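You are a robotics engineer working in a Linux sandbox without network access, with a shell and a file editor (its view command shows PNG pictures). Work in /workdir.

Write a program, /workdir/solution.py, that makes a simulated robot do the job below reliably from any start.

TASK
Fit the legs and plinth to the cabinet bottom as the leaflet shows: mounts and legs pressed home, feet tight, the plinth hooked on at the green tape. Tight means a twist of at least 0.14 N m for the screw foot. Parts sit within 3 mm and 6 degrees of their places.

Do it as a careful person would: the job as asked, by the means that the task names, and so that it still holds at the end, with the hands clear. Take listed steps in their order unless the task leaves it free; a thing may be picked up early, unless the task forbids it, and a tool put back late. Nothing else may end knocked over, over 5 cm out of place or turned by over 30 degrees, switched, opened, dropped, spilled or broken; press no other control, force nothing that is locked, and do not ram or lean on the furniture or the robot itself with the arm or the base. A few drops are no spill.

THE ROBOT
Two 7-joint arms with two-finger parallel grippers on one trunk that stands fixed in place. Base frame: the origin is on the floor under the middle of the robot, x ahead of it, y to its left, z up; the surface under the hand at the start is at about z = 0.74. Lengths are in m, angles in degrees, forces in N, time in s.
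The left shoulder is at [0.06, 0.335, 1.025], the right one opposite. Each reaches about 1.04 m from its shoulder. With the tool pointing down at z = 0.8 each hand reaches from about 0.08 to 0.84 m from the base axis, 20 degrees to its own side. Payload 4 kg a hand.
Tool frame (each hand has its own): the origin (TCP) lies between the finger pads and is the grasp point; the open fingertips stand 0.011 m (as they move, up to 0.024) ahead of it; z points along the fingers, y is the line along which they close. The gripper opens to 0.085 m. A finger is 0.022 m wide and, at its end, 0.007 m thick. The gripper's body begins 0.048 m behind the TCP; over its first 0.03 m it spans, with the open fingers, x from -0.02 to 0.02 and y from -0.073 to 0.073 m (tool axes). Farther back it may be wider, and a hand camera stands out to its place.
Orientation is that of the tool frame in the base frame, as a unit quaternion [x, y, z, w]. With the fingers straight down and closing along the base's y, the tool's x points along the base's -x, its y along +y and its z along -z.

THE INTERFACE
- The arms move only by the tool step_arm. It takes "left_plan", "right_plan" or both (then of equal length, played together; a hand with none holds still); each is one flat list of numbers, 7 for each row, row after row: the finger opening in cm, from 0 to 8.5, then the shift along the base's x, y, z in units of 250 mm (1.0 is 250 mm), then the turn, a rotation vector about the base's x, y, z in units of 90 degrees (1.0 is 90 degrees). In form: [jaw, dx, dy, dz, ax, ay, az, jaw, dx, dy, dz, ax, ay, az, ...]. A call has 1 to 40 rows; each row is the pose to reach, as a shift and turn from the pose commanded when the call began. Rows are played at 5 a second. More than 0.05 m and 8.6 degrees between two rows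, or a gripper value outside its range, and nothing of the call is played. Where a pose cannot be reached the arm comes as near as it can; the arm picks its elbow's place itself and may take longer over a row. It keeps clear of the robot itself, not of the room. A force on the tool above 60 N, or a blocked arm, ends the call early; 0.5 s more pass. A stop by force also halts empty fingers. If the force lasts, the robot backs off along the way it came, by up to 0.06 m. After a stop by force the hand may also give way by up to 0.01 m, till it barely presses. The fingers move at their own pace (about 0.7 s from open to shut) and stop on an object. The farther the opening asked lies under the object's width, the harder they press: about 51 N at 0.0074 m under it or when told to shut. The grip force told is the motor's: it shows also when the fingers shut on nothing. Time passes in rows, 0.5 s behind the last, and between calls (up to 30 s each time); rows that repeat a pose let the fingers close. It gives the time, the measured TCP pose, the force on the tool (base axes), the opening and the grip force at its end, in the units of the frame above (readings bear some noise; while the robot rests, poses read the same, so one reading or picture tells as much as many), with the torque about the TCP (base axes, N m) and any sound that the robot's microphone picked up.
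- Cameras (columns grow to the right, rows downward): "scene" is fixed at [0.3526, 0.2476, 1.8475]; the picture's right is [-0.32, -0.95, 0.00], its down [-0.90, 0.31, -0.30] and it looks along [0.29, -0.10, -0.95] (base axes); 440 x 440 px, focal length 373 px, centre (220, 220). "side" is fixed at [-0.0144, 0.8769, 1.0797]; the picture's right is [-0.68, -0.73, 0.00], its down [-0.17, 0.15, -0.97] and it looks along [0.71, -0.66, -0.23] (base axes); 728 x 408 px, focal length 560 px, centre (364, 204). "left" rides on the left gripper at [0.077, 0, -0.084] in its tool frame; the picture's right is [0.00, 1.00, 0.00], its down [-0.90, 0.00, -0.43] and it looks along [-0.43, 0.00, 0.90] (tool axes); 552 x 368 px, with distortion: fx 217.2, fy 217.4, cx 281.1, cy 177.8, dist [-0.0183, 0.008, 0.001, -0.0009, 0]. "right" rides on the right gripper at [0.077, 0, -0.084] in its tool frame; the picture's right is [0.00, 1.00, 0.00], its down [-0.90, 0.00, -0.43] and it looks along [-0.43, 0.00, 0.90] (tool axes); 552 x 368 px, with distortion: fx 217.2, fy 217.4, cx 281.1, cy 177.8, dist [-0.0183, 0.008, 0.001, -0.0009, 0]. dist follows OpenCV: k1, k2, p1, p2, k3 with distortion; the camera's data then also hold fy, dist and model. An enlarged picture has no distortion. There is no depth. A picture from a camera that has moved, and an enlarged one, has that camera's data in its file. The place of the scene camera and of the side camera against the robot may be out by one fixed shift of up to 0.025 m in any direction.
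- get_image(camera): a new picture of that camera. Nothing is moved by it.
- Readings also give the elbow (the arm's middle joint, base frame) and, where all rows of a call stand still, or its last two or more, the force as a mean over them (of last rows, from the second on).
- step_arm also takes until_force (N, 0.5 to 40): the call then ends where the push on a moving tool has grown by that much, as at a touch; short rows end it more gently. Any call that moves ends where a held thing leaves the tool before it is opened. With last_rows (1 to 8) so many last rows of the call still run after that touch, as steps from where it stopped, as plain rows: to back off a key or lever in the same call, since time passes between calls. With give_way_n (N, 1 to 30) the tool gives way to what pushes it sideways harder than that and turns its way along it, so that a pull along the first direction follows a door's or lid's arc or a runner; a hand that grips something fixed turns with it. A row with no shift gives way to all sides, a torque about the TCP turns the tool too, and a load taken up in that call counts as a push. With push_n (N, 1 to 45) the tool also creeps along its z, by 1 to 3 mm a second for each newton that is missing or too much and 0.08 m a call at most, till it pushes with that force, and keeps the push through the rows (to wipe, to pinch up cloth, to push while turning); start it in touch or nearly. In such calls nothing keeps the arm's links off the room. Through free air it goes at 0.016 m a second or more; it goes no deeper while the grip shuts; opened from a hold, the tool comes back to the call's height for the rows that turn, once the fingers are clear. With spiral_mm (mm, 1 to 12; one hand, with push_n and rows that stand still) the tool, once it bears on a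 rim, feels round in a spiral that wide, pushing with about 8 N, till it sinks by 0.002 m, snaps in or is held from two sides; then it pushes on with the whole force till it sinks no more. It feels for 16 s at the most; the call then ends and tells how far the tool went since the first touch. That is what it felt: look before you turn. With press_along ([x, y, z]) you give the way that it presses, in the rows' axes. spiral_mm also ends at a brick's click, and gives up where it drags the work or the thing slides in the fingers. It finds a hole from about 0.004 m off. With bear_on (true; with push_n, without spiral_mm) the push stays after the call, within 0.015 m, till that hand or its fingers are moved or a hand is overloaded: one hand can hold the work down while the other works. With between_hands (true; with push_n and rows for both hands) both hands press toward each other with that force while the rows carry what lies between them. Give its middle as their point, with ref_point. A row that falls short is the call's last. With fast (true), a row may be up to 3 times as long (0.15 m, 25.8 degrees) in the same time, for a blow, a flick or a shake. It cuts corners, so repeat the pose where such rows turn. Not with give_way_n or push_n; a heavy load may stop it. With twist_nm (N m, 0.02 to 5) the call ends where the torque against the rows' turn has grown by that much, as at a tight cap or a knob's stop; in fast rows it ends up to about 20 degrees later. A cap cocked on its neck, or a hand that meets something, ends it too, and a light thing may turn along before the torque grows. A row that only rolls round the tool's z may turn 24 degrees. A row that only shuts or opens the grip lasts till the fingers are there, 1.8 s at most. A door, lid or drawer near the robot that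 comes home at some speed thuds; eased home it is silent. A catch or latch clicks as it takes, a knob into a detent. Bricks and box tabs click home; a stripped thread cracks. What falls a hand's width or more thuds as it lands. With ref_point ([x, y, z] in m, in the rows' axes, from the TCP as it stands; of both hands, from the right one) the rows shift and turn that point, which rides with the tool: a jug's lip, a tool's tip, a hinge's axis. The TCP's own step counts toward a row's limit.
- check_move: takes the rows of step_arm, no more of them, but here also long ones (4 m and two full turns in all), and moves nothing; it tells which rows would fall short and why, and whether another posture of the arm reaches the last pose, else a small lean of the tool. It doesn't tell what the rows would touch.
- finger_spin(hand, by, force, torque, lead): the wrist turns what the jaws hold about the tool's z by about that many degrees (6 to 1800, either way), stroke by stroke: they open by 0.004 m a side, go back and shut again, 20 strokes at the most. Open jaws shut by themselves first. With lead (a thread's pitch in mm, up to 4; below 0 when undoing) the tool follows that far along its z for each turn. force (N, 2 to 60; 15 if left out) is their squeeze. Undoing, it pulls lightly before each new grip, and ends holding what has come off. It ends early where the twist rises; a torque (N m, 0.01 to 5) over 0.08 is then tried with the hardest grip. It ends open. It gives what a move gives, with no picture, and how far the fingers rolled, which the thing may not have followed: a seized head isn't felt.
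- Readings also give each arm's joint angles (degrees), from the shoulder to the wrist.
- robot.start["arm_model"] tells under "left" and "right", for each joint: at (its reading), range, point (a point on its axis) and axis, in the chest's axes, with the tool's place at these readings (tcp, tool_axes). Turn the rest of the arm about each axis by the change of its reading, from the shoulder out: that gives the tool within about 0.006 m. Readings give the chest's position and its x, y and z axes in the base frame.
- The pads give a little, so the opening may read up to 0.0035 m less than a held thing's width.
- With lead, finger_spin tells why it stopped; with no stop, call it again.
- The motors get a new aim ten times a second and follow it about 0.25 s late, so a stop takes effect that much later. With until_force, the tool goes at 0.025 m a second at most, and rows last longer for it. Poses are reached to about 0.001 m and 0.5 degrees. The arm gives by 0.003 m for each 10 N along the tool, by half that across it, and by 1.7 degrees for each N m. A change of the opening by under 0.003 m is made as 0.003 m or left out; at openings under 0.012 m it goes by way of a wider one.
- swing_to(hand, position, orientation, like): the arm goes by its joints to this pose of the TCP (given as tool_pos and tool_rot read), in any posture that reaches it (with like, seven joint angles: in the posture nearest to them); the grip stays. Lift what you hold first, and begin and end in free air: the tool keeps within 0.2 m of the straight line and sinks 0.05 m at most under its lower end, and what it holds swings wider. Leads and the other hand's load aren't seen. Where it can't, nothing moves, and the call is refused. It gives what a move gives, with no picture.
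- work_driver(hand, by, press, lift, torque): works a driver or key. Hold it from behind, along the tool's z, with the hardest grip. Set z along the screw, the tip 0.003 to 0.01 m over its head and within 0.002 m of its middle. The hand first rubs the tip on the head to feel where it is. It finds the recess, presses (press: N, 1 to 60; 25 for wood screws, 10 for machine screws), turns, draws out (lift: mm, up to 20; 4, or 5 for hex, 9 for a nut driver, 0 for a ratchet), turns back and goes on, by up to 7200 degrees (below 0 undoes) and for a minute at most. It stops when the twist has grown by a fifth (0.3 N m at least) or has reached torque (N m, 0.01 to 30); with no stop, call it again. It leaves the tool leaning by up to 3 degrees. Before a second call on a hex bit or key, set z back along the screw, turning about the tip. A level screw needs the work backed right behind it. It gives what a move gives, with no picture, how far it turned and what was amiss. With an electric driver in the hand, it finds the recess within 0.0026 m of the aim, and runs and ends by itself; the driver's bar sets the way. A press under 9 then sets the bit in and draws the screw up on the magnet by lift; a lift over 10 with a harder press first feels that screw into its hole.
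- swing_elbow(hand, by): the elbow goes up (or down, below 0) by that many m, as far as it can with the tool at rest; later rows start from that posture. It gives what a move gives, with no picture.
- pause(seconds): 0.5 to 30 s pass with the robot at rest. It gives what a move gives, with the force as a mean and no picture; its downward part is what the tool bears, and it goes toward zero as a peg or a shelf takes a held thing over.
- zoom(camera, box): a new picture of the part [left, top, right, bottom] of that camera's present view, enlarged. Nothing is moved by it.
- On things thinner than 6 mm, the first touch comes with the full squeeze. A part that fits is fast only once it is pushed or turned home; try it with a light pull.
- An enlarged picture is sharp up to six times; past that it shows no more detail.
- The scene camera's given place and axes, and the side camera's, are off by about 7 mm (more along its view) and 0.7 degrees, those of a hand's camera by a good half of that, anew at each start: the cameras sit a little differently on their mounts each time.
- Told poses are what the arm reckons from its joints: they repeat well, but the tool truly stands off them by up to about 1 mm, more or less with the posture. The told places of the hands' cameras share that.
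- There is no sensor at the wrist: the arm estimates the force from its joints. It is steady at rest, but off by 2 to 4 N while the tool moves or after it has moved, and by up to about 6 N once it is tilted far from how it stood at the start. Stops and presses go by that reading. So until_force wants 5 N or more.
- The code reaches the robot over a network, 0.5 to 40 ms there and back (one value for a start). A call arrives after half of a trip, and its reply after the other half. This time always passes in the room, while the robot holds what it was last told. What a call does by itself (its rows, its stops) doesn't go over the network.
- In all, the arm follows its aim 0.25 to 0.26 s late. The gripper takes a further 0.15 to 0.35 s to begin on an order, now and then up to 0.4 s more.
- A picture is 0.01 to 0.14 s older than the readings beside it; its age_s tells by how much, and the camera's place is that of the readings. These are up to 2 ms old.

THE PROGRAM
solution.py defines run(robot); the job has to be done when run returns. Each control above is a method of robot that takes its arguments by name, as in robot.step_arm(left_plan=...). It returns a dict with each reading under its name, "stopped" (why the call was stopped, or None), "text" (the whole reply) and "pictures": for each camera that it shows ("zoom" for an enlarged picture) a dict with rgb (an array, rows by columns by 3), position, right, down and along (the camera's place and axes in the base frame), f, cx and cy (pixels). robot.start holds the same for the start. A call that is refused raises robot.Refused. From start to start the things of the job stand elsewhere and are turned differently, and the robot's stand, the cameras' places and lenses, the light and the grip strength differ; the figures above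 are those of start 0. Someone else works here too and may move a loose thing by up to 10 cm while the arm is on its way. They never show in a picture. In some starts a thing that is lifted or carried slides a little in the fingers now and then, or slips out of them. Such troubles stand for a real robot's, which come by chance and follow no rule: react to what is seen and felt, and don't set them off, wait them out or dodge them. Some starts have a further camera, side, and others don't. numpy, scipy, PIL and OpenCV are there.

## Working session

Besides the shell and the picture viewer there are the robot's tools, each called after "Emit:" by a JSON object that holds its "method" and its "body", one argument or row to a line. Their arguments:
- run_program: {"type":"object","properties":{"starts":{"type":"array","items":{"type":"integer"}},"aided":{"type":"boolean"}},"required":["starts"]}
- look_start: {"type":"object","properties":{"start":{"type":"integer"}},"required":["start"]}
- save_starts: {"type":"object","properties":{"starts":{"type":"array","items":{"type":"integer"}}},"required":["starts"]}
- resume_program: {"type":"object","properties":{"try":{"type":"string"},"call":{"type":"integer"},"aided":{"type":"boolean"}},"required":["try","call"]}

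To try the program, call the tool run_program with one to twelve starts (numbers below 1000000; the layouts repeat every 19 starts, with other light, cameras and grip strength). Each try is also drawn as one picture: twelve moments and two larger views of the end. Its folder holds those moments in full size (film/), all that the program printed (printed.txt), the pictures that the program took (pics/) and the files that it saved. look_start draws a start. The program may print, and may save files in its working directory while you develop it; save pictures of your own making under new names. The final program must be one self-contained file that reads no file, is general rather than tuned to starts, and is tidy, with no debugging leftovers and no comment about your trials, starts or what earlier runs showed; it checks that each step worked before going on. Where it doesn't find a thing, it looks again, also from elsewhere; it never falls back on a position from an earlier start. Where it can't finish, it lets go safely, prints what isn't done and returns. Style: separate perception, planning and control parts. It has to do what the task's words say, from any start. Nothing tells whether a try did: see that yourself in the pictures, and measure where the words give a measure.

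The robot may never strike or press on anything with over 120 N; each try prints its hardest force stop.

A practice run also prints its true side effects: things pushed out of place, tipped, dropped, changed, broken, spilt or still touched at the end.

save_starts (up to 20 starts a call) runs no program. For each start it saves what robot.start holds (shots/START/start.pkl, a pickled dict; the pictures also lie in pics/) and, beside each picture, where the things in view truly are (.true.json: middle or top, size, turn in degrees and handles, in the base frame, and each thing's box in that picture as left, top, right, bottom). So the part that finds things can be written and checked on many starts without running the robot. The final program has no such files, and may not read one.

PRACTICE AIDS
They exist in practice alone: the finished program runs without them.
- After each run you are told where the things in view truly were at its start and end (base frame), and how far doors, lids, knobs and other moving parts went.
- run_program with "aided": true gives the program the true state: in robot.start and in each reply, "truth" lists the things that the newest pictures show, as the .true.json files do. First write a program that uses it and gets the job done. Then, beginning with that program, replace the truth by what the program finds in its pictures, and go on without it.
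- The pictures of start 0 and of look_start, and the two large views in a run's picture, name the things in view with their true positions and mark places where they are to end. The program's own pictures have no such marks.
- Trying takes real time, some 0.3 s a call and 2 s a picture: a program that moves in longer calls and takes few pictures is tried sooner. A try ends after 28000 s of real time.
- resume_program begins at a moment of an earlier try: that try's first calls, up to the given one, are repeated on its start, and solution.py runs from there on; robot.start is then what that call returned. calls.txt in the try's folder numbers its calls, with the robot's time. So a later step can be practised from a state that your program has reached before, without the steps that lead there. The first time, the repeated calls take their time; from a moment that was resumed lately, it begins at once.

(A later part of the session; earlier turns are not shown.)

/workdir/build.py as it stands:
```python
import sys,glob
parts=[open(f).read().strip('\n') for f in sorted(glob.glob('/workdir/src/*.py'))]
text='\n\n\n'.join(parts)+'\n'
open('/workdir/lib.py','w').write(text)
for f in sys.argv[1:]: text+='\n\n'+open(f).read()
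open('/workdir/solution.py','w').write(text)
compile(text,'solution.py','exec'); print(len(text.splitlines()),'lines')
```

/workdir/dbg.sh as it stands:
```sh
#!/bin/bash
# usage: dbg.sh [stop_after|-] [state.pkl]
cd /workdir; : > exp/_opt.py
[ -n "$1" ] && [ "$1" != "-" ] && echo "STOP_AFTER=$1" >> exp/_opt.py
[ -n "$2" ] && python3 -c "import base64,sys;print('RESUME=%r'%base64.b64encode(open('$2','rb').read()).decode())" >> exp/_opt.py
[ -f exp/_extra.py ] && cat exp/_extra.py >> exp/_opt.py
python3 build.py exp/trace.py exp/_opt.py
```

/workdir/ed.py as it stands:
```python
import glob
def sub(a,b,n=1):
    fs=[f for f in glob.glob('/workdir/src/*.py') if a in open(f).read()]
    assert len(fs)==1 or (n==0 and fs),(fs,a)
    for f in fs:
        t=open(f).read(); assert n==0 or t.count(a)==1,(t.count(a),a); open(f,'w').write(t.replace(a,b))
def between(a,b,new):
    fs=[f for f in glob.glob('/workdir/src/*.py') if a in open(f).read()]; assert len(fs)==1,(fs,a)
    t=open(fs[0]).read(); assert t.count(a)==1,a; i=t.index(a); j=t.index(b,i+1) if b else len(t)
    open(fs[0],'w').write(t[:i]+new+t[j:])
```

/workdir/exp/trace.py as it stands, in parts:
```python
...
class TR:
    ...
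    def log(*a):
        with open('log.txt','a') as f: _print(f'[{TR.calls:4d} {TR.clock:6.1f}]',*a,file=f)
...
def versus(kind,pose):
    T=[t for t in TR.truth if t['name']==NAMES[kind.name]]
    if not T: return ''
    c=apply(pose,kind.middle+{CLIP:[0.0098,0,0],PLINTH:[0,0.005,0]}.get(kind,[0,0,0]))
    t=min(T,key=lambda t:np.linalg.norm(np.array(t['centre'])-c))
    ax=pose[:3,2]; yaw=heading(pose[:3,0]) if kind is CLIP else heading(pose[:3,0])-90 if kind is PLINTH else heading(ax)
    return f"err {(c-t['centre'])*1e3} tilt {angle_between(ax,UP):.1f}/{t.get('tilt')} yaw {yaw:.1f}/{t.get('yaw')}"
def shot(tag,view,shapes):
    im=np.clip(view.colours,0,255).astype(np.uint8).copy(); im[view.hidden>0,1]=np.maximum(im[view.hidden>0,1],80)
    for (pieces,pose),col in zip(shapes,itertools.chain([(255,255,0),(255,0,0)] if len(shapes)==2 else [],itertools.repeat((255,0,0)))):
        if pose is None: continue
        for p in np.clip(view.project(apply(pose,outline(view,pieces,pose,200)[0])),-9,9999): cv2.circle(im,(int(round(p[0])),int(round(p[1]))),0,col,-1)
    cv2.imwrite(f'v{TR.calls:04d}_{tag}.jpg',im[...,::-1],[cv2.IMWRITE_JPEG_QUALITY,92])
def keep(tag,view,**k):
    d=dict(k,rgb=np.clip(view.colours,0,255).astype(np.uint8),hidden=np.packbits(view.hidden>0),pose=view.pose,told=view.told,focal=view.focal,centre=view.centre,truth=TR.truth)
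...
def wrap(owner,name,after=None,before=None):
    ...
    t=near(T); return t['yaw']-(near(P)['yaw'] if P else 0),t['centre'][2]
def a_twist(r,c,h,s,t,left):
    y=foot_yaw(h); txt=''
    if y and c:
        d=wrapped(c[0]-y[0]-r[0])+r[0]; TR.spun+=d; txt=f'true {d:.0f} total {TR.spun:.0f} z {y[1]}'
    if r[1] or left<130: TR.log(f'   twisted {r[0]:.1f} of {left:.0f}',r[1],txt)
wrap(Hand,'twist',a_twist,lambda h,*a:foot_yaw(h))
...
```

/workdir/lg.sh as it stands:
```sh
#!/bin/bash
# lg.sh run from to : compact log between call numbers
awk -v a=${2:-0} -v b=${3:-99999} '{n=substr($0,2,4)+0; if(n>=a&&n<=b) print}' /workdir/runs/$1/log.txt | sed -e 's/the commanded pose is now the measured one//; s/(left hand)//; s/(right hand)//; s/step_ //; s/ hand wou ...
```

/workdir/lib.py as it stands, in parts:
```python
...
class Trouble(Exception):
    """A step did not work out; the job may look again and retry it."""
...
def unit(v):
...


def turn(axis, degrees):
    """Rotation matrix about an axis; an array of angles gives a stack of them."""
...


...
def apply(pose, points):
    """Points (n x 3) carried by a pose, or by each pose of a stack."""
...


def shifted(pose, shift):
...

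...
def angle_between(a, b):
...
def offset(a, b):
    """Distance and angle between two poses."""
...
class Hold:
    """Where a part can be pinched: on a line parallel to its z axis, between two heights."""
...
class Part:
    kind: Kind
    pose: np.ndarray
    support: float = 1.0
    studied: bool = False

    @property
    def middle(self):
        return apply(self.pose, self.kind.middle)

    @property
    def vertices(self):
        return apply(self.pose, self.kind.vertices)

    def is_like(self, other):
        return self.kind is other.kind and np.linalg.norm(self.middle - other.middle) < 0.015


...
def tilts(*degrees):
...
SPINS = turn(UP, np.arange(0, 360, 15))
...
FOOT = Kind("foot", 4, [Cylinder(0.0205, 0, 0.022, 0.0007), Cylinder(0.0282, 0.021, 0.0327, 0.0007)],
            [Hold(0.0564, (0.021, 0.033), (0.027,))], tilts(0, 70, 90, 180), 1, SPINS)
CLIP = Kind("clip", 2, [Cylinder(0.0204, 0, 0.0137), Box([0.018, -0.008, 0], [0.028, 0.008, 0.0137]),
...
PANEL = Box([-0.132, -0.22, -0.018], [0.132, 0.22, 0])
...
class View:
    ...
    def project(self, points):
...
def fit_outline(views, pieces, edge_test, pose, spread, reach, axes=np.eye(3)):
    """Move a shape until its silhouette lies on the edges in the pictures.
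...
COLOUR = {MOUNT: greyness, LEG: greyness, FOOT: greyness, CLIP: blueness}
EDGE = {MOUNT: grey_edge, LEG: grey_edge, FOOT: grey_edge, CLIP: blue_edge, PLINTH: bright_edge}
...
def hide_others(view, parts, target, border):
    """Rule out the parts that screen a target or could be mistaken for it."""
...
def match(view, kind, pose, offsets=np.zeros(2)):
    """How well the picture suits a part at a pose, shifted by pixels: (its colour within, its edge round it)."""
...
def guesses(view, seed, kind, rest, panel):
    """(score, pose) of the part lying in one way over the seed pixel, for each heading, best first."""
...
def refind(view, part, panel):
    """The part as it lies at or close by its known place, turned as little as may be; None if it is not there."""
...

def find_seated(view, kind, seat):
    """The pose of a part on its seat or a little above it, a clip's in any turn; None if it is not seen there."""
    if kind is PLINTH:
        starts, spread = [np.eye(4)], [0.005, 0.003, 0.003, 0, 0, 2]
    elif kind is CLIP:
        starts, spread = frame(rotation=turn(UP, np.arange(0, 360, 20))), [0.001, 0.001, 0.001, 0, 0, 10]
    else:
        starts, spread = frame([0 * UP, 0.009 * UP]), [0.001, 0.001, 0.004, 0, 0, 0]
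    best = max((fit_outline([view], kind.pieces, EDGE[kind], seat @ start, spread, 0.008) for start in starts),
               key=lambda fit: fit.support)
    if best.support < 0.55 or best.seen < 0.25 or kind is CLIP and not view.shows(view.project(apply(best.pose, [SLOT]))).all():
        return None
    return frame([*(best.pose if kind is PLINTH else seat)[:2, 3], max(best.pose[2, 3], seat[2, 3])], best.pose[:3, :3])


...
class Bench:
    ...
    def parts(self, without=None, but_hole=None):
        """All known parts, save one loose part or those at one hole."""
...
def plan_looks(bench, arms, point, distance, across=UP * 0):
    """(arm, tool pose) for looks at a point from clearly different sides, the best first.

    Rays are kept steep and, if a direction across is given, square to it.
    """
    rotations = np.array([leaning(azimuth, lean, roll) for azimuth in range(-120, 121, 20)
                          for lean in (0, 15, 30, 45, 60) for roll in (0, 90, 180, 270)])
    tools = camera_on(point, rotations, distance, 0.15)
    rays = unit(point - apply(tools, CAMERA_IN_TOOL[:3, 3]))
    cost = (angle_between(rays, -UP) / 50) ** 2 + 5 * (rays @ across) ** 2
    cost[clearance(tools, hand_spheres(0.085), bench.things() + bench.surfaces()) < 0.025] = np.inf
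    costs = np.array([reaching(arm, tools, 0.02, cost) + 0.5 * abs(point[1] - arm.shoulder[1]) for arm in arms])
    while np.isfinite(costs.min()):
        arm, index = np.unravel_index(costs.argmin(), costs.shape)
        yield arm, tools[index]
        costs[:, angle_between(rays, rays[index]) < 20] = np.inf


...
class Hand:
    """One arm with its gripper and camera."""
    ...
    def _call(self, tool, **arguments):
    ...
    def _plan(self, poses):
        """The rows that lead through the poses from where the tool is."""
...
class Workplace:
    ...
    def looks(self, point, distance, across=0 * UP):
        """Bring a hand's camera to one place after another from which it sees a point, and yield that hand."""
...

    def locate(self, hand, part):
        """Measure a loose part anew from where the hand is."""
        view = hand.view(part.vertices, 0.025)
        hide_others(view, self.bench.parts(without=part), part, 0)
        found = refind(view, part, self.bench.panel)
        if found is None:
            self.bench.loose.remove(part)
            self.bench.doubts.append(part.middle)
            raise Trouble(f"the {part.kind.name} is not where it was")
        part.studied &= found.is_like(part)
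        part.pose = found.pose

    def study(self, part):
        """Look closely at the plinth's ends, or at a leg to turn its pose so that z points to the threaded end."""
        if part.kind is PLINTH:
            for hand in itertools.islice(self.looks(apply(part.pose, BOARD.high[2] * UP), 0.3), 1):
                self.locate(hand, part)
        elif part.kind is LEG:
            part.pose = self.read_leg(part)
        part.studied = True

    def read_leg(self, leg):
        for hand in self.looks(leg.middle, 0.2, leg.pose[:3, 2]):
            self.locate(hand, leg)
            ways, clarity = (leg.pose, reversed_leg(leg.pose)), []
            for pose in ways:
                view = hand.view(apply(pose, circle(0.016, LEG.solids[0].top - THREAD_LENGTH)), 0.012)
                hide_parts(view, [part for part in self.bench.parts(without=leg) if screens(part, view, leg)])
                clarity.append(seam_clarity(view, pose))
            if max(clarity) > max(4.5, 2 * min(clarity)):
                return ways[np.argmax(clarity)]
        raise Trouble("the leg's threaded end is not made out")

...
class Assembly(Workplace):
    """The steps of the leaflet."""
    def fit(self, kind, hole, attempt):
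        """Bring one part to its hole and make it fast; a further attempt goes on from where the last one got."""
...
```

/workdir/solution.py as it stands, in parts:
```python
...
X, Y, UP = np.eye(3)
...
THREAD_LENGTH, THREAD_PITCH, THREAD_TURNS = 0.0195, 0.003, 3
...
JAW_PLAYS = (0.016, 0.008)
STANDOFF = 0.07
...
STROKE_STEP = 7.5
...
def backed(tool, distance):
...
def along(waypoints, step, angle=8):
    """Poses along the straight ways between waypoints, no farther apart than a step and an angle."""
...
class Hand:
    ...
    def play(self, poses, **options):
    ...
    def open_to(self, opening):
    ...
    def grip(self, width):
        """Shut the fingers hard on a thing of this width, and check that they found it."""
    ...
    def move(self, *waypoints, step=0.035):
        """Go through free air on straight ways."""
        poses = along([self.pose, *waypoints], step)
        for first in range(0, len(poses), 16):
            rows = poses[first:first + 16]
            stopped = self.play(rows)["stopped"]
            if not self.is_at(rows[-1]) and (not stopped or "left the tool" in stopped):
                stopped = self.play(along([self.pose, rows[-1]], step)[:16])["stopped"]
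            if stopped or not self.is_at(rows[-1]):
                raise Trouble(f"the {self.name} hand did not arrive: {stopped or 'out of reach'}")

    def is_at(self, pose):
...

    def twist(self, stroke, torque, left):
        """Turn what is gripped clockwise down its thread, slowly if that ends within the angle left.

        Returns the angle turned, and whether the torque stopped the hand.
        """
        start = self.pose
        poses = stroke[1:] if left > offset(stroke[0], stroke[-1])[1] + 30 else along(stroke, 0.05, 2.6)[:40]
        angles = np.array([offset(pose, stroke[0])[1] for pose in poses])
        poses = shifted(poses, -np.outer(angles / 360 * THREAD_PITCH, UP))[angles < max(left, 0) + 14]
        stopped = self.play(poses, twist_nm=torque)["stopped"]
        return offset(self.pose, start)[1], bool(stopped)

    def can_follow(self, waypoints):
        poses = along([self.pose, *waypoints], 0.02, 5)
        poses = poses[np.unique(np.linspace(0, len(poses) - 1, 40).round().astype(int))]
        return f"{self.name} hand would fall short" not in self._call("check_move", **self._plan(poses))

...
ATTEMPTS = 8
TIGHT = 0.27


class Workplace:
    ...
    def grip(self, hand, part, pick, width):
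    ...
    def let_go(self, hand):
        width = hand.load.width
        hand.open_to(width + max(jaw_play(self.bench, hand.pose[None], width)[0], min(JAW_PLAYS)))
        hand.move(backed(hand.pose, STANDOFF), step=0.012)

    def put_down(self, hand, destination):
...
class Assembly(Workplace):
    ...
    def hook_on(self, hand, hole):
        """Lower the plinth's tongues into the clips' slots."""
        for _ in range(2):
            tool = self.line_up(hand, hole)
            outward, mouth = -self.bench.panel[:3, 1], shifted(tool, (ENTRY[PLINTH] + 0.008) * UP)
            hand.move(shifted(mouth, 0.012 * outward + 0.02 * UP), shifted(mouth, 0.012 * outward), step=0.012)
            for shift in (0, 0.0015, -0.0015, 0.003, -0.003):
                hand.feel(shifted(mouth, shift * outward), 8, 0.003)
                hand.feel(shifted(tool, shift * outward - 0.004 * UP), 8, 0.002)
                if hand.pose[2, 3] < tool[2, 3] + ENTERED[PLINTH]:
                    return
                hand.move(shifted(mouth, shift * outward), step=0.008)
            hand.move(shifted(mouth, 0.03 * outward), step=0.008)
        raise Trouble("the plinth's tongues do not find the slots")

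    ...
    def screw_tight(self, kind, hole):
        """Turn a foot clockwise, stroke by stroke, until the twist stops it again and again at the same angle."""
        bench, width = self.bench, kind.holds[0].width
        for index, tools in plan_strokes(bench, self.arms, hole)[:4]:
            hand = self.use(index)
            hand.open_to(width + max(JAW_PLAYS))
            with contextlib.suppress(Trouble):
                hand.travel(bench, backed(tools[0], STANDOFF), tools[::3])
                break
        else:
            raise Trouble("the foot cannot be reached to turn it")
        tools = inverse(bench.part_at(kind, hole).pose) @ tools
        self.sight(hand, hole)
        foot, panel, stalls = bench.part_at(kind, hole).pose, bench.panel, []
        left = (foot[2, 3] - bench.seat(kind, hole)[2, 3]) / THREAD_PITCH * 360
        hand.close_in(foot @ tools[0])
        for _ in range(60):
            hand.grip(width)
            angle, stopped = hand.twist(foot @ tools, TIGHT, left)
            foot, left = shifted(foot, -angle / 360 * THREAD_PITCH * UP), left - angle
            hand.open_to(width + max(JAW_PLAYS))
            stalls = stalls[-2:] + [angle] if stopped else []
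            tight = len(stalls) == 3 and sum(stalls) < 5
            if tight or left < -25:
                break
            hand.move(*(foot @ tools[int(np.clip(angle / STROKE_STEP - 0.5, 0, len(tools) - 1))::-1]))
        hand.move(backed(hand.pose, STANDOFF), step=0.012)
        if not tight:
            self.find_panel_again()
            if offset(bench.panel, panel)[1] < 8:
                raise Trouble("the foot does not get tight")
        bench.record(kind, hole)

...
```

```bash
cd /workdir; cat > e.py <<'E'
from ed import *
sub('''    studied: bool = False

    @property
    def middle''','''    studied: bool = False
    circled: bool = False

    @property
    def middle''')
sub('''            [Hold(0.0564, (0.021, 0.033), (0.027,))], tilts(0, 70, 90, 180), 1, SPINS)''',
'''            [Hold(0.0564, (0.021, 0.033), (0.027,)), Hold(0.041, (0, 0.021), (0.009,))], tilts(0, 70, 90, 180), 1, SPINS)''')
sub('''def find_seated(view, kind, seat):''','''def find_tumbled(views, part, panel):
    """The part as it lies near its known place in any attitude, from views of several sides; None if none suits them."""
    kind, table = part.kind, panel[2, 3] + PANEL.low[2]
    attitudes = tilts(*range(0, 181, 20)) if kind.round else [tilt @ turn(X, roll) for tilt in tilts(-30, 0, 30)
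                                                              for roll in (0, 45, 90, 135)]
    starts = [shifted(pose, lift * unit(view.eye - part.middle)) for view in views[:2] for attitude in attitudes
              for _, pose in guesses(view, view.project(part.middle), kind, attitude, panel)[:3] for lift in (-0.012, 0, 0.012)]
    starts.sort(key=lambda pose: -sum(match(view, kind, pose)[1] for view in views))
    fits = [fit_outline(views, kind.pieces, EDGE[kind], pose, [0.01] * 3 + [15] * 3, 0.01) for pose in starts[:16]]
    fits = [fit for fit in fits if fit.support > 0.6 and fit.seen > 0.4 and apply(fit.pose, kind.vertices)[:, 2].min() > table - 0.005]
    return max((Part(kind, fit.pose, fit.support + 0.2 * fit.seen) for fit in fits), key=lambda found: found.support, default=None)


def find_seated(view, kind, seat):''')
sub("costs[:, angle_between(rays, rays[index]) < 20] = np.inf","costs[:, angle_between(rays, rays[index]) < 28] = np.inf")
between('''    def locate(self, hand, part):''','''    def study(self, part):''','''    def close_view(self, hand, part):
        view = hand.view(part.vertices, 0.025)
        hide_others(view, self.bench.parts(without=part), part, 0)
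        return view

    def locate(self, hand, part):
        """Measure a loose part anew from where the hand is; False if it lies so oddly that the hand went round it."""
        bench, view = self.bench, self.close_view(hand, part)
        found = refind(view, part, bench.panel)
        unsure = found is None or found.support < 0.9 and not part.circled
        circling = unsure and part.kind in COLOUR and match(view, part.kind, part.pose)[0] > 0.3
        if circling:
            views = [self.close_view(other, part) for other in itertools.islice(self.looks(part.middle, 0.22), 3)]
            found, part.circled = find_tumbled([*views, view], part, bench.panel) or found, True
        if found is None:
            bench.loose.remove(part)
            bench.doubts.append(part.middle)
            raise Trouble(f"the {part.kind.name} is not where it was")
        part.studied &= found.is_like(part) and not circling
        part.pose = found.pose
        return not circling

''')
sub('''            self.locate(hand, leg)
            ways''','''            if not self.locate(hand, leg):
                continue
            ways''')
E
python3 e.py
cat >> exp/trace.py <<'E'
def a_tumbled(r,c,views,part,panel):
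    TR.log(' TUMBLED',part.kind.name,len(views),None if r is None else f'sup {r.support:.2f} moved {(r.middle-part.middle)*1e3} '+versus(part.kind,r.pose),f'cpu {time.process_time()-c:.1f}')
    for i,view in enumerate(views):
        shot(f'tumbled{i}',view,[(part.kind.pieces,part.pose),(part.kind.pieces,r and r.pose)]); keep(f'tumbled{i}',view,kind=part.kind.name,believed=part.pose,panel=panel)
wrap(G,'find_tumbled',a_tumbled,lambda *a:time.process_time())
E
cat > exp/drops.py <<'E'
# test harness: let go of carried things at random, to exercise the recovery
DROP=dict(mount=.3,leg=.25,clip=.4,foot=.4,plinth=0); MAXDROPS=7; SKIP_SCREW=True
class D: rng=None; n=0; armed=None
def _travel(h,b,end,onward=(),f=Hand.travel):
    if D.rng is None: D.rng=np.random.default_rng(int(abs(b.panel[0,3]*1e7+b.panel[1,3]*1e9))%2**31)
    if h.load and D.n<MAXDROPS and D.rng.random()<DROP[h.load.kind.name]:
        D.armed=int(D.rng.uniform(0,1)*(offset(h.pose,end)[0]/0.035+2))
    try: f(h,b,end,onward)
    finally: D.armed=None
Hand.travel=_travel
def _play(h,poses,f=Hand.play,**o):
    if D.armed is not None and h.load:
        poses=np.asarray(poses)
        if D.armed>=len(poses): D.armed-=len(poses)
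        else:
            k=D.armed; D.armed=None; D.n+=1; poses=poses[:k+4]
            plan=h._plan(poses); key=list(plan)[0]; rows=np.array(plan[key]).reshape(-1,7); rows[k:,0]=min(8.5,100*h.load.width+1.2)
            h._call('step_arm',**{key:rows.ravel().tolist()}); TR.log('DROP',h.load.kind.name,poses[min(k+2,len(poses)-1)][:3,3]*1e3)
            return f(h,[h.pose]*3)
    return f(h,poses,**o)
Hand.play=_play
if SKIP_SCREW: Assembly.screw_tight=lambda s,k,h:None
E
./dbg.sh - runs/023_start44/state0670.pkl; OMP_NUM_THREADS=1 timeout 500 python3 t_clip.py foot 0,1,2,3 24 2>&1 | tail -30; cat t_clip.py
```

```text
2330 lines
108
rest 0 fail 0 of 264 direct 264 mean cost 0.26 cpu 0.4
[]
Traceback (most recent call last):
  File "/workdir/t_clip.py", line 26, in <module>
    for edge in map(int,sys.argv[2]):
                ~~~^^^^^^^^^^^^^^^^^
ValueError: invalid literal for int() with base 10: ','
"""random displaced / tipped parts on real benches: can a move be planned?  usage: t_clip.py kind rests n"""
import sys,time,glob
from t_plan import *
import lib
from multiprocessing import Pool
kind=K[sys.argv[1]]; STARTS=(0,1,2,4,7,8,9,10,11,12,14,15)
def bench_for(s):
    for f in sorted(glob.glob(f'runs/018_start{s}/state*.pkl'))[1:]:
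        st=pickle.load(open(f,'rb'))
        if len(st['fitted'])>={'mount':1,'leg':4,'clip':8,'foot':10}[kind.name]: return bench_of(st)
def one(a):
    s,seed,edge=a
    rng=np.random.default_rng(seed); b=bench_for(s); arms=arms_of(s)
    if b is None: return None
    P=[p for p in b.loose if p.kind is kind]; p=P[seed%len(P)]
    for _ in range(200):
        if edge>=len(kind.laid_out) and seed%2: spot=apply(b.panel,[rng.uniform(-.11,.11),rng.uniform(-.2,.2),0])
        else: spot=np.array([*(p.middle[:2]+rng.uniform(-.06,.06,2)),.74])
        pose=kind.resting(turn(UP,rng.uniform(0,360))@kind.rests[edge],spot)
        if clearance(pose[None],skin_spheres(kind),b.things(p)+([] if spot[2]>.75 else b.surfaces()[1:]))[0]>0.01: break
    p.pose=pose; t=time.time(); hole=[h for h in (1,0,3,2)[:kind.count] if (kind,h) not in b.fitted][0]
    try: m=plan_move(b,arms,p,b.seat(kind,hole)); return s,seed,round(m.cost,1),m.final,p.middle[:2].round(2),round(time.time()-t,1)
    except Trouble: return s,seed,None,None,p.middle[:2].round(2),round(time.time()-t,1),np.isfinite(grasp_table(b,arms,p,p.pose,fine=True)[0]).sum()
if __name__=='__main__':
  print(len(grasps(kind)[0])); n=int(sys.argv[3])
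  for edge in map(int,sys.argv[2]):
    R=[r for r in Pool(2).map(one,[(s,s*n+i,edge) for s in STARTS for i in range(n)]) if r]
    print('rest',edge,'fail',sum(r[2] is None for r in R),'of',len(R),'direct',sum(bool(r[3]) for r in R),'mean cost',np.mean([r[2] for r in R if r[2]]).round(2),'cpu',max(r[5] for r in R)); print([(r[0],r[1],*map(float,r[4]),int(r[6])) for r in R if r[2] is None][:12])
```

```bash
cd /workdir; OMP_NUM_THREADS=1 timeout 560 python3 t_clip.py foot 123 8 2>&1 | tail -30
```

```text
108
rest 1 fail 0 of 88 direct 86 mean cost 1.04 cpu 3.2
[]
rest 2 fail 0 of 88 direct 73 mean cost 1.72 cpu 3.1
[]
rest 3 fail 0 of 88 direct 0 mean cost 4.39 cpu 3.5
[]
```

Emit:
{"method": "resume_program", "body": {
  "try": "023_start44",
  "call": 670,
  "aided": true
}}

```text
start 44: the program ran to its end; ended at 1412 s after 191 calls; force stops 0; side effects: none; picture: runs/024_start44/film.png
truly, at the start (base frame, m): cabinet bottom panel middle [0.636, 0.248, 0.749], turned -88.0 degrees; plinth clip middle [0.665, -0.298, 0.747], turned 179.0 degrees; plinth clip middle [0.675, -0.114, 0.747], turned -5.0 degrees; plinth board middle [0.664, -0.196, 0.808], turned -91.0 degrees; leg mount middle [0.542, 0.537, 0.764], turned -90.0 degrees; cabinet leg middle [0.48, 0.644, 0.756], turned -107.0 degrees; screw foot middle [0.496, -0.11, 0.756], turned 43.0 degrees; leg mount middle [0.628, 0.537, 0.764], turned -90.0 degrees; cabinet leg middle [0.547, 0.681, 0.756], turned -89.0 degrees; screw foot middle [0.584, -0.04, 0.756], turned -97.0 degrees; leg mount middle [0.714, 0.537, 0.764], turned -90.0 degrees; cabinet leg middle [0.623, 0.694, 0.756], turned -50.0 degrees; screw foot middle [0.701, -0.038, 0.756], turned -93.0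 degrees; leg mount middle [0.8, 0.537, 0.764], turned -90.0 degrees; cabinet leg middle [0.832, 0.735, 0.756], turned -164.0 degrees; screw foot middle [0.817, -0.05, 0.756], turned -120.0 degrees
truly, at the end (base frame, m): cabinet bottom panel middle [0.636, 0.248, 0.749], turned -87.0 degrees; plinth clip middle [0.558, 0.079, 0.793], turned -86.0 degrees; plinth clip middle [0.728, 0.087, 0.793], turned -87.0 degrees; plinth board middle [0.645, 0.049, 0.82], turned -87.0 degrees; leg mount middle [0.727, 0.097, 0.766], turned 18.0 degrees; cabinet leg middle [0.713, 0.407, 0.823], turned 107.0 degrees; screw foot middle [0.713, 0.407, 0.88], turned 90.0 degrees; leg mount middle [0.713, 0.407, 0.766], turned -116.0 degrees; cabinet leg middle [0.558, 0.089, 0.823], turned 63.0 degrees; screw foot middle [0.558, 0.089, 0.88], turned -95.0 degrees; leg mount middle [0.558, 0.089, 0.766], turned -118.0 degrees; cabinet leg middle [0.727, 0.097, 0.823], turned 79.0 degrees; screw foot middle [0.727, 0.097, 0.88], turned -76.0 degrees; leg mount middle [0.544, 0.399, 0.766], turned -176.0 degrees; cabinet leg middle [0.544, 0.399, 0.823], turned 77.0 degrees; screw foot middle [0.544, 0.399, 0.88], turned -111.0 degrees
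```

```bash
cd /workdir; W=200 ./lg.sh 024_start44 | grep -v FINAL | head -40; python3 montage.py view/a.jpg 4 0.7 runs/024_start44/v*tumbled*.jpg
```

```text
[ 670 0.0] === foot 2 attempt 0
[ 678 1103.1] survey panel err [-0.9 -0.1 0.1] yaw 2.57/3.0 loose p f missing [0, 0, 0, 0, 0] leaflet True rack True
[ 678 1103.1] plan foot [595.3 484.6 764.7] L cost 2.3 lean 11 w 0.0564 final True cpu 0.1
[ 683 1111.2] refind foot None
[ 696 1125.2] TUMBLED foot 4 sup 1.13 moved [-0.1 0. 3. ] err [0.2 0.6 0.7] tilt 152.5/152 yaw -85.2/117.0 cpu 1.9
[ 704 1134.7] plan foot [595.2 484.6 767.7] L cost 4.5 lean 18 w 0.041 final False cpu 3.2
[ 709 1145.3] refind foot sup 1.00 moved [ 0.5 -0. -0.1] err [0.7 0.5 0.6] tilt 152.5/152 yaw -87.9/117.0
[ 717 1159.5] held foot shift [-0.4 0.4 0.5] turn [ 0.1 0. -0.1] err [0.4 0.2 0.4] tilt 89.7/90 yaw 44.9/-44.0 | before err [-0.1 0.6 0.8] tilt 89.7/90 yaw 44.8/-44.0
[ 719 1163.3] l {'until_force': 6} [547. 233.3 798.3] F [-0.6, -2.7, -0.7] M [0.28, -0.11, 0.18] w 0.0408 | in row 9 : the force on the tool changed by as much as was asked; the commanded pose now lie
[ 721 1166.3] plan foot [565.2 244.7 786.3] L cost 1.5 lean 30 w 0.0564 final True cpu 0.2
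[ 727 1175.8] refind foot sup 0.94 moved [ 2.7 -3.2 0.2] err [-0.1 -0.4 0.4] tilt 90.0/90 yaw 45.3/-44.0
[ 736 1190.9] held foot shift [-0.2 -0.1 -0.1] turn [ 0. 0. -0.] err [-0. 0.3 -0.3] tilt 0.2/0 yaw -119.9/-111.0 | before err [ 0.1 0.3 -0.6] tilt 0.2/0 yaw -125.7/-111.0
[ 737 1190.9] sight 2 True [ 0.4 -0.3 -0. ] panel err [-0.5 -0.5 0.1] yaw 2.57/3.0
[ 745 1202.7] sight 2 True [-0.2 0. 0. ] panel err [-0.8 -0.4 0.1] yaw 2.57/3.0
[ 765 1253.6] l {'twist_nm': 0.27} [543.4 398.6 903.3] F [-0.2, -0.2, 0.1] M [-0.02, -0.04, 0.01] w 0.0551 | in row 6 : the torque grew by the amount asked; | 
[ 765 1253.6] twisted 40.7 of 599 True true 41 total 521 z 0.884
[ 785 1307.0] l {'twist_nm': 0.27} [543. 398.5 898.6] F [-0.3, -1.2, 0.5] M [0.24, -0.15, -0.08] w 0.0547 | in row 7 : the torque grew by the amount asked; | 
[ 785 1307.0] twisted 14.9 of 77 True true 16 total 1018 z 0.88
[ 789 1318.0] l {'twist_nm': 0.27} [543.2 398.9 898.3] F [0.1, -0.7, 0.3] M [0.03, -0.03, 0.01] w 0.0558 | in row 26 : the torque grew by the amount asked; | 
[ 789 1318.0] twisted 61.4 of 62 True true 61 total 1079 z 0.88
[ 793 1324.1] l {'twist_nm': 0.27} [543.4 398.4 898.4] F [-0.1, -1.1, -0.4] M [0.16, -0.01, 0.03] w 0.0561 | in row 2 : the torque grew by the amount asked; | 
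[ 793 1324.1] twisted 0.4 of 1 True true -0 total 1079 z 0.88
[ 797 1328.6] l {'twist_nm': 0.27} [543.1 398.5 898.9] F [-1.1, -0.8, 0.6] M [0.11, -0.23, 0.09] w 0.0561 | in row 2 : the torque grew by the amount asked; | 
[ 797 1328.6] twisted 0.4 of 1 True true -0 total 1079 z 0.88
[ 801 1333.3] l {'twist_nm': 0.27} [543.5 398.9 898. ] F [0.2, -1.0, 0.7] M [0.05, -0.04, 0.1] w 0.0558 | in row 2 : the torque grew by the amount asked; | 
[ 801 1333.3] twisted 0.6 of 0 True true -0 total 1079 z 0.88
[ 803 1336.1] === plinth 0 attempt 0
[ 811 1341.5] survey panel err [-1. -0.1 0.1] yaw 2.60/3.0 loose p missing [0, 0, 0, 0, 0] leaflet True rack True
[ 816 1350.0] sight 1 True [ 0.2 0.4 -0. ] panel err [-0.7 0.2 0.1] yaw 2.60/3.0
[ 817 1350.0] seated clip off [0. 0. 0.5] turn 0.0 err [-0.4 0.4 0.5] tilt 0.0/0 yaw -87.4/-87.0
[ 822 1355.8] sight 0 True [ 0.2 -0.3 0. ] panel err [-0.6 -0.1 0.1] yaw 2.60/3.0
[ 823 1355.8] seated clip off [0. 0. 0.5] turn 4.0 err [ 0.7 -0.6 0.4] tilt 0.0/0 yaw -83.4/-83.0
[ 831 1369.0] refind plinth sup 0.96 moved [ 0.2 -0.5 -0.3] err [ 0. -0.3 0.3] tilt 0.0/0 yaw -90.7/-91.0
[ 831 1369.0] plan plinth [ 664. -201.3 808.3] R cost 0.1 lean 15 w 0.016 final True cpu 0.0
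[ 835 1372.4] refind plinth sup 0.97 moved [ 0. 0.5 -0.2] err [0. 0.2 0. ] tilt 0.0/0 yaw -90.7/-91.0
[ 842 1381.7] held plinth shift [-0.3 0.4 0.8] turn [-0. -0. 0.] err [-0.4 0.3 -1.4] tilt 0.2/0 yaw -87.6/-88.0 | before err [-0.4 0.7 -0.5] tilt 0.2/0 yaw -87.5/-88.0
[ 843 1381.7] sight 0 True [-0.6 0.6 0. ] panel err [-1.1 0.5 0.1] yaw 2.60/3.0
[ 856 1406.3] sight 0 True [ 0.8 -0.3 0. ] panel err [-0.3 0.2 0.1] yaw 2.60/3.0
[ 857 1406.3] seated plinth off [ 0.4 -0.7 0. ] turn 0.1 err [ 0.2 -1. 0.6] tilt 0.0/0 yaw -87.3/-87.0
[ 860 1412.3] END
```

View /workdir/view/a.jpg

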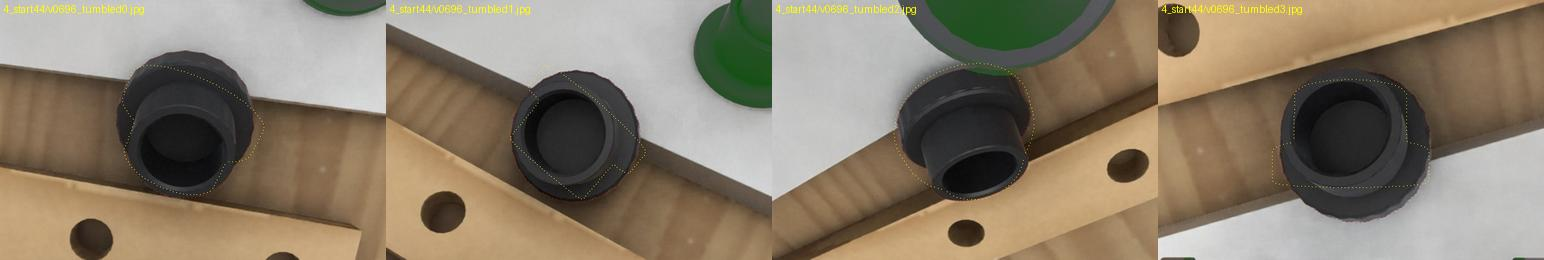

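```bash
cd /workdir; for s in 49 51 52; do echo S$s; grep -E 'twisted|=== foot' runs/023_start$s/log.txt | sed 's/  */ /g' | cut -c1-80 | awk '/===/{n++} n<=2' | tail -22 | awk '{printf "%s;", $0} END{print ""}' | sed 's/\[[^]]*\]//g; s/ twisted//g; s/true//g'; done; W=220 ./lg.sh 023_start52 62 75; grep -E '^(69|70|71) ' runs/023_start52/joints.txt | cut -c1-330; cp exp/drops.py exp/_extra.py; ./dbg.sh
```

```text
S49
 === foot 1 attempt 0; 38.2 of 359 True  38 total 759 z 0.882; 71.7 of 81 True  72 total 1071 z 0.88; 6.4 of 10 True  6 total 1077 z 0.88; 4.1 of 3 True  4 total 1081 z 0.88; 0.3 of -1 True  -0 total 1081 z 0.88; 0.3 of -1 True  0 total 1081 z 0.88; === foot 3 attempt 0; 99.8 of 121 False  99 total 1056 z 0.88; 6.3 of 22 True  7 total 1063 z 0.88; 2.9 of 15 True  2 total 1065 z 0.88; 0.5 of 12 True  1 total 1066 z 0.88; 0.3 of 12 True  0 total 1066 z 0.88;
S51
 24.7 of 960 True  25 total 145 z 0.888; 63.1 of 695 True  64 total 449 z 0.885; 57.1 of 632 True  57 total 506 z 0.885; 21.0 of 575 True  21 total 527 z 0.884; 94.5 of 554 True  95 total 622 z 0.884; 38.5 of 459 True  38 total 660 z 0.883; 73.4 of 300 True  74 total 854 z 0.882; 34.4 of 107 True  34 total 1008 z 0.88; 17.2 of 73 True  17 total 1025 z 0.88; 43.2 of 56 True  44 total 1069 z 0.88; 1.2 of 12 True  3 total 1072 z 0.88; 3.5 of 11 True  4 total 1076 z 0.88; 2.4 of 8 True  3 total 1079 z 0.88; 4.1 of 5 True  4 total 1083 z 0.88; 0.2 of 1 True  -0 total 1083 z 0.88; 0.2 of 1 True  -0 total 1083 z 0.88; === foot 3 attempt 0; 36.3 of 119 True  36 total 993 z 0.88; 77.8 of 83 True  77 total 1070 z 0.88; 2.4 of 5 True  3 total 1073 z 0.88; 1.7 of 3 True  1 total 1074 z 0.88; 0.4 of 1 True  -1 total 1073 z 0.88;
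S52
 23.0 of 215 True  23 total 886 z 0.881; 22.4 of 192 True  22 total 908 z 0.881; 51.3 of 170 True  51 total 959 z 0.881; 15.9 of 119 True  15 total 974 z 0.881; 64.6 of 103 True  65 total 1039 z 0.88; 26.9 of 38 True  27 total 1066 z 0.88; 2.9 of 11 True  3 total 1069 z 0.88; 1.4 of 8 True  1 total 1070 z 0.88; 3.1 of 7 True  3 total 1073 z 0.88; 1.8 of 4 True  2 total 1075 z 0.88; 1.7 of 2 True  1 total 1076 z 0.88; 0.6 of 0 True  0 total 1076 z 0.88; === foot 3 attempt 0; 74.5 of 1080 True  75 total 75 z 0.888; 11.8 of 1006 True  12 total 87 z 0.888; 42.3 of 515 True  42 total 608 z 0.884; 20.1 of 352 True  20 total 749 z 0.883; 75.4 of 91 True  76 total 1066 z 0.88; 15.4 of 16 True  15 total 1081 z 0.88; 0.2 of 0 True  0 total 1081 z 0.88; 0.2 of -0 True  -0 total 1081 z 0.88; 0.3 of -0 True  0 total 1081 z 0.88;
[ 63 89.5] refind mount sup 1.14 moved [0.9 0.7 1.5] err [0.8 0.4 1.3] tilt 28.0/28 yaw -176.0/104.0
[ 71 103.2] !! Trouble: the left hand did not arrive: out of reach.
[ 75 109.0] held mount shift [ 0.8 -0.9 -0.9] turn [-0. -0. 0.] err [1.8 0.4 1.6] tilt 28.1/28 yaw -176.2/104.0 | before err [ 1. -0.6 0.7] tilt 28.1/28 yaw -176.1/104.0
69 100.2 step_arm l 16 [722.6  94.3 864.9] [0.711, 0.676, -0.077, 0.178] [9.9, 54.6, -3.3, 57.5, -19.3, 57.2, -89.7] 0.0413 [-0.8, -0.9, 0.5] [0.05, -0.42, 0.06] left joints allow a turn about the tool's z of: [300.0, -100.0]
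70 101.7 step_arm l 5 [741.4 -42.3 833.4] [0.58, 0.773, -0.152, 0.205] [18.8, 64.5, -1.6, 44.7, -27.2, 55.6, -113.0] 0.0413 [-1.4, -1.3, 0.9] [0.08, -0.1, 0.17] left joints allow a turn about the tool's z of: [320.0, -70.0]
71 103.2 step_arm l 1 [739.2 -40.7 826.9] [0.58, 0.773, -0.152, 0.205] [18.7, 64.5, -1.8, 46.1, -27.4, 54.4, -112.3] 0.0413 [-0.4, -2.2, 0.5] [0.33, -0.05, 0.26] left joints allow a turn about the tool's z of: [320.0, -70.0]
2351 lines
```

```bash
cd /workdir; a=$(grep '=== foot 3' runs/023_start49/log.txt | sed 's/\[ *\([0-9]*\).*/\1/'); b=$(grep '=== foot 0' runs/023_start49/log.txt | sed 's/\[ *\([0-9]*\).*/\1/'); W=190 ./lg.sh 023_start49 $a $b; grep FINAL runs/023_start49/log.txt | grep -E 'foot 3|leg 3' ; awk -v a=$((b-26)) -v b=$b '$1>=a&&$1<=b' runs/023_start49/joints.txt | cut -c1-200 | sed 's/step_arm//'
```

```text
[ 531 857.1] === foot 3 attempt 0
[ 539 864.7] survey panel err [-0.4 -0.1 -0.1] yaw -2.11/-2.0 loose p f f f missing [0, 0, 0, 0, 0] leaflet True rack True
[ 539 864.7] plan foot [570.1 -80.7 756.2] L cost 0.1 lean 0 w 0.0564 final True cpu 0.4
[ 545 876.1] refind foot sup 1.13 moved [-0.4 -0.1 -0.2] err [-0.3 0.2 0.1] tilt 0.0/0 yaw 160.1/-111.0
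[ 554 891.4] held foot shift [ 0.1 0.3 -0.1] turn [ 0. 0. -0.] err [ 0.2 -1.2 -0.6] tilt 0.0/0 yaw 105.4/82.0 | before err [-0. -1.4 -0.7] tilt 0.0/0 yaw 106.9/82.0
[ 555 891.4] sight 3 True [-0. -0.8 -0. ] panel err [-0.4 -0.8 -0.1] yaw -2.11/-2.0
[ 563 901.7] sight 3 True [-0.1 0.5 -0. ] panel err [ 0.4 -0.4 -0.1] yaw -2.11/-2.0
[ 599 1003.7] twisted 99.8 of 121 False true 99 total 1056 z 0.88
[ 603 1011.9] l {'twist_nm': 0.27} [708.5 367.2 899. ] F [-3.2, -2.2, -0.5] M [0.29, -0.49, 0.0] w 0.0553 | in row 3 : the torque grew by the amount asked; | 
[ 603 1011.9] twisted 6.3 of 22 True true 7 total 1063 z 0.88
[ 607 1016.5] l {'twist_nm': 0.27} [708.6 367.1 899. ] F [-2.0, -0.1, 0.2] M [0.04, -0.35, -0.01] w 0.0556 | in row 3 : the torque grew by the amount asked; | 
[ 607 1016.5] twisted 2.9 of 15 True true 2 total 1065 z 0.88
[ 611 1021.1] l {'twist_nm': 0.27} [709.2 367.8 898.1] F [-1.5, -0.8, 0.6] M [0.24, -0.37, 0.24] w 0.0556 | in row 2 : the torque grew by the amount asked; | 
[ 611 1021.1] twisted 0.5 of 12 True true 1 total 1066 z 0.88
[ 615 1025.9] l {'twist_nm': 0.27} [708.9 366.8 898. ] F [-0.8, -0.7, -0.8] M [0.15, -0.15, 0.06] w 0.0556 | in row 2 : the torque grew by the amount asked; | 
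[ 615 1025.9] twisted 0.3 of 12 True true 0 total 1066 z 0.88
[ 617 1028.9] === foot 0 attempt 0
[ 925 1579.7] FINAL leg 3 err [ 0.6 -0.   0. ] tilt 0.0/0 yaw 0.0/111.0
[ 925 1579.7] FINAL foot 3 err [ 0.6 -0.  -0.7] tilt 0.0/0 yaw 0.0/92.0
591 976.7  l 16 [709.4 370.4 900.1] [0.805, -0.583, 0.084, 0.063] [-25.1, 59.6, -46.7, 50.8, 28.2, 76.7, 64.3] 0.0547 [0.5, -0.4, 1.3] [0.24, 0.11, 0.06] left joints allow a turn about the too
592 978.0  l 1 [709.6 369.9 899.6] [0.806, -0.583, 0.085, 0.063] [-25.1, 59.6, -46.6, 50.9, 28.2, 76.6, 64.2] 0.0733 [0.2, -2.0, 0.5] [0.36, -0.09, -0.05] left joints allow a turn about the to
593 981.7  l 16 [709.7 367.2 900.5] [0.907, 0.408, 0.096, -0.045] [-3.2, 48.2, -9.4, 61.6, 18.5, 64.1, -58.2] 0.0733 [-0.3, -1.4, -1.1] [0.25, -0.12, -0.02] left joints allow a turn about the 
594 983.6  l 1 [709.  367.5 900. ] [0.908, 0.405, 0.096, -0.044] [-3.4, 48.1, -9.6, 62.0, 18.5, 63.8, -57.9] 0.0556 [-1.8, -1.2, 0.0] [0.24, -0.25, 0.02] left joints allow a turn about the too
595 988.2  l 16 [709.1 369.6 899.2] [0.807, -0.581, 0.086, 0.061] [-25.5, 59.7, -47.7, 51.4, 29.3, 76.3, 63.3] 0.0556 [-0.3, -0.5, 1.9] [-0.03, -0.31, 0.04] left joints allow a turn about the 
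596 989.3  l 1 [709.7 370.6 898.8] [0.807, -0.581, 0.085, 0.06] [-25.5, 59.7, -47.7, 51.3, 29.3, 76.4, 63.4] 0.0727 [-0.5, -2.3, -0.4] [0.38, -0.09, -0.04] left joints allow a turn about the t
597 993.0  l 16 [709.1 366.9 897.9] [0.907, 0.408, 0.093, -0.042] [-3.5, 48.3, -9.4, 61.7, 18.0, 63.8, -57.9] 0.0727 [-1.0, -0.5, 0.4] [0.05, -0.14, 0.03] left joints allow a turn about the to
598 994.8  l 1 [708.8 367.2 898.3] [0.907, 0.408, 0.093, -0.042] [-3.5, 48.2, -9.5, 61.8, 18.0, 63.8, -57.9] 0.0556 [-1.6, 0.1, 0.4] [0.01, -0.19, 0.06] left joints allow a turn about the tool
599 1003.7  l 40 [709.  369.6 897.6] [0.896, -0.431, 0.094, 0.047] [-25.6, 55.7, -43.3, 58.5, 27.0, 68.4, 42.7] 0.0556 [-1.9, -1.0, -1.4] [0.36, 0.06, 0.33] left joints allow a turn about the 
600 1005.2  l 1 [709.3 369.2 897.7] [0.894, -0.435, 0.095, 0.048] [-25.6, 55.9, -43.4, 58.2, 27.0, 68.6, 43.2] 0.0724 [-0.8, -0.1, 0.4] [0.09, -0.13, -0.01] left joints allow a turn about the 
601 1008.5  l 14 [709.2 366.2 899. ] [0.907, 0.407, 0.094, -0.045] [-3.1, 48.4, -9.4, 61.5, 18.4, 64.2, -58.1] 0.0724 [-2.4, -1.7, -0.3] [0.13, -0.37, -0.01] left joints allow a turn about the
602 1010.4  l 1 [708.7 366.9 899.1] [0.907, 0.408, 0.093, -0.045] [-3.2, 48.3, -9.4, 61.6, 18.3, 64.1, -58.2] 0.0553 [-0.2, -0.4, 0.5] [0.22, -0.09, 0.08] left joints allow a turn about the to
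603 1011.9  l 14 [708.5 367.2 899. ] [0.928, 0.358, 0.096, -0.04] [-4.6, 47.7, -11.1, 63.2, 18.9, 62.4, -52.3] 0.0553 [-3.2, -2.2, -0.5] [0.29, -0.49, 0.0] left joints allow a turn about the t
604 1013.0  l 1 [708.5 367.2 899. ] [0.926, 0.362, 0.096, -0.04] [-4.5, 47.7, -10.9, 63.1, 18.9, 62.6, -52.8] 0.0724 [-1.7, -1.7, -1.3] [0.3, -0.24, 0.13] left joints allow a turn about the to
605 1013.8  l 1 [709.5 366.9 897.5] [0.908, 0.406, 0.093, -0.044] [-3.2, 48.4, -9.2, 61.6, 18.0, 63.9, -57.7] 0.0724 [-1.0, -1.0, 0.2] [0.16, -0.17, -0.03] left joints allow a turn about the t
606 1015.5  l 1 [708.7 366.9 899. ] [0.907, 0.407, 0.097, -0.043] [-3.2, 47.9, -9.1, 62.5, 18.1, 63.1, -58.0] 0.0556 [-1.8, -1.3, 1.9] [0.27, -0.25, 0.02] left joints allow a turn about the to
607 1016.5  l 11 [708.6 367.1 899. ] [0.917, 0.384, 0.099, -0.039] [-3.9, 47.6, -9.9, 63.3, 18.3, 62.2, -55.2] 0.0556 [-2.0, -0.1, 0.2] [0.04, -0.35, -0.01] left joints allow a turn about the 
608 1017.6  l 1 [708.6 367.1 898.9] [0.917, 0.384, 0.099, -0.039] [-3.9, 47.6, -9.9, 63.3, 18.3, 62.2, -55.2] 0.0727 [-2.1, 0.1, -0.8] [0.03, -0.29, 0.04] left joints allow a turn about the to
609 1018.3  l 1 [709.9 367.1 897.4] [0.907, 0.409, 0.093, -0.044] [-3.1, 48.5, -8.9, 61.5, 17.7, 64.0, -57.8] 0.0727 [-1.8, 0.5, -0.7] [-0.11, -0.35, 0.11] left joints allow a turn about the t
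610 1020.3  l 1 [709.5 367.7 898.1] [0.907, 0.409, 0.093, -0.043] [-3.2, 48.4, -8.9, 61.5, 17.7, 64.0, -57.8] 0.0556 [-2.1, 0.2, -0.1] [-0.04, -0.36, -0.04] left joints allow a turn about the 
611 1021.1  l 10 [709.2 367.8 898.1] [0.908, 0.406, 0.096, -0.043] [-3.1, 48.1, -8.8, 62.2, 17.8, 63.3, -57.6] 0.0556 [-1.5, -0.8, 0.6] [0.24, -0.37, 0.24] left joints allow a turn about the t
612 1022.2  l 1 [709.7 368.  898. ] [0.908, 0.406, 0.094, -0.042] [-3.3, 48.3, -8.9, 61.7, 17.6, 63.7, -57.3] 0.0727 [-0.9, -0.2, -0.9] [0.07, -0.3, 0.15] left joints allow a turn about the to
613 1023.0  l 1 [708.8 366.7 897.5] [0.908, 0.406, 0.094, -0.042] [-3.2, 48.2, -8.9, 62.1, 17.6, 63.5, -57.5] 0.0727 [0.2, -1.3, 1.6] [0.23, 0.03, 0.12] left joints allow a turn about the tool
614 1025.1  l 1 [708.7 366.7 898. ] [0.908, 0.406, 0.094, -0.042] [-3.2, 48.1, -8.9, 62.1, 17.6, 63.5, -57.5] 0.0556 [0.2, -1.1, 1.5] [0.19, 0.02, 0.11] left joints allow a turn about the tool
615 1025.9  l 10 [708.9 366.8 898. ] [0.909, 0.404, 0.095, -0.041] [-3.2, 48.0, -8.8, 62.3, 17.5, 63.2, -57.2] 0.0556 [-0.8, -0.7, -0.8] [0.15, -0.15, 0.06] left joints allow a turn about the 
616 1027.2  l 1 [708.9 366.8 898. ] [0.909, 0.404, 0.095, -0.041] [-3.2, 48.0, -8.8, 62.3, 17.5, 63.2, -57.2] 0.0727 [-1.3, -0.6, -0.8] [0.19, -0.12, 0.04] left joints allow a turn about the t
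617 1028.9  l 6 [698.1 355.6 966.7] [0.909, 0.404, 0.095, -0.041] [-2.1, 43.5, -8.9, 58.2, 16.2, 71.7, -56.1] 0.0727 [-0.8, -0.6, -0.5] [0.13, -0.2, 0.02] left joints allow a turn about the to
```

```bash
cd /workdir; cat > e.py <<'E'
from ed import *
sub('''            if not self.is_at(rows[-1]) and (not stopped or "left the tool" in stopped):
                stopped = self.play(along([self.pose, rows[-1]], step)[:16])["stopped"]
''','''            for _ in range(2):
                if not self.is_at(rows[-1]) and (not stopped or "left the tool" in stopped):
                    stopped = self.play(along([self.pose, rows[-1]], step)[:16])["stopped"]
''')
between('''    def twist(self, stroke, torque, left):''','''    def can_follow''','''    def twist(self, stroke, width, torque, limit):
        """Grip a thing, turn it clockwise down its thread by the limit angle at most, let go and turn back.

        The stroke is slow if the limit is near. Returns the angle turned, and whether the torque stopped the hand.
        """
        self.grip(width)
        start = self.pose
        poses = stroke[1:] if limit > offset(stroke[0], stroke[-1])[1] + 45 else along(stroke, 0.05, 2.6)[:40]
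        angles = np.array([offset(pose, stroke[0])[1] for pose in poses])
        stopped = self.play(shifted(poses, -np.outer(angles / 360 * THREAD_PITCH, UP))[angles < limit], twist_nm=torque)["stopped"]
        angle = offset(self.pose, start)[1]
        self.open_to(width + max(JAW_PLAYS))
        back = stroke[int(np.clip(angle / STROKE_STEP - 0.5, 0, len(stroke) - 1))::-1]
        self.move(*shifted(back, -angle / 360 * THREAD_PITCH * UP))
        return angle, bool(stopped)

''')
between('''        for _ in range(60):
            hand.grip(width)''','''        hand.move(backed(hand.pose, STANDOFF), step=0.012)
        if not tight:''','''        for _ in range(60):
            angle, stopped = hand.twist(foot @ tools, width, TIGHT, max(left, 0) + 14)
            foot, left = shifted(foot, -angle / 360 * THREAD_PITCH * UP), left - angle
            stalls = stalls[-2:] + [angle] if stopped else []
            tight = len(stalls) == 3 and sum(stalls) < 5
            if tight or left < -25:
                break
        if tight and left > 3:
            hand.twist(foot @ tools, width, FIRM, min(left, 14) + 2)
''')
sub("TIGHT = 0.27\n","TIGHT, FIRM = 0.27, 0.48\n")
sub('''        """Turn a foot clockwise, stroke by stroke, until the twist stops it again and again at the same angle."""''',
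'''        """Turn a foot clockwise, stroke by stroke, until the twist stops it again and again at the same angle.

        If some of the thread should still be left then, a last short stroke is made with more twist.
        """''')
E
python3 e.py; sed -i 's/def a_twist(r,c,h,s,t,left):/def a_twist(r,c,h,s,w,t,left):\n    left-=14/' exp/trace.py; sed -i "s/of {left:.0f}',r\[1\],txt)/of {left:.0f}',r[1],txt,'FIRM'*(t>.3))/" exp/trace.py; ./dbg.sh; grep -n "FIRM" solution.py | head
```

```text
2359 lines
1745:TIGHT, FIRM = 0.27, 0.48
2149:            hand.twist(foot @ tools, width, FIRM, min(left, 14) + 2)
2282:    if r[1] or left<130: TR.log(f'   twisted {r[0]:.1f} of {left:.0f}',r[1],txt,'FIRM'*(t>.3))
```

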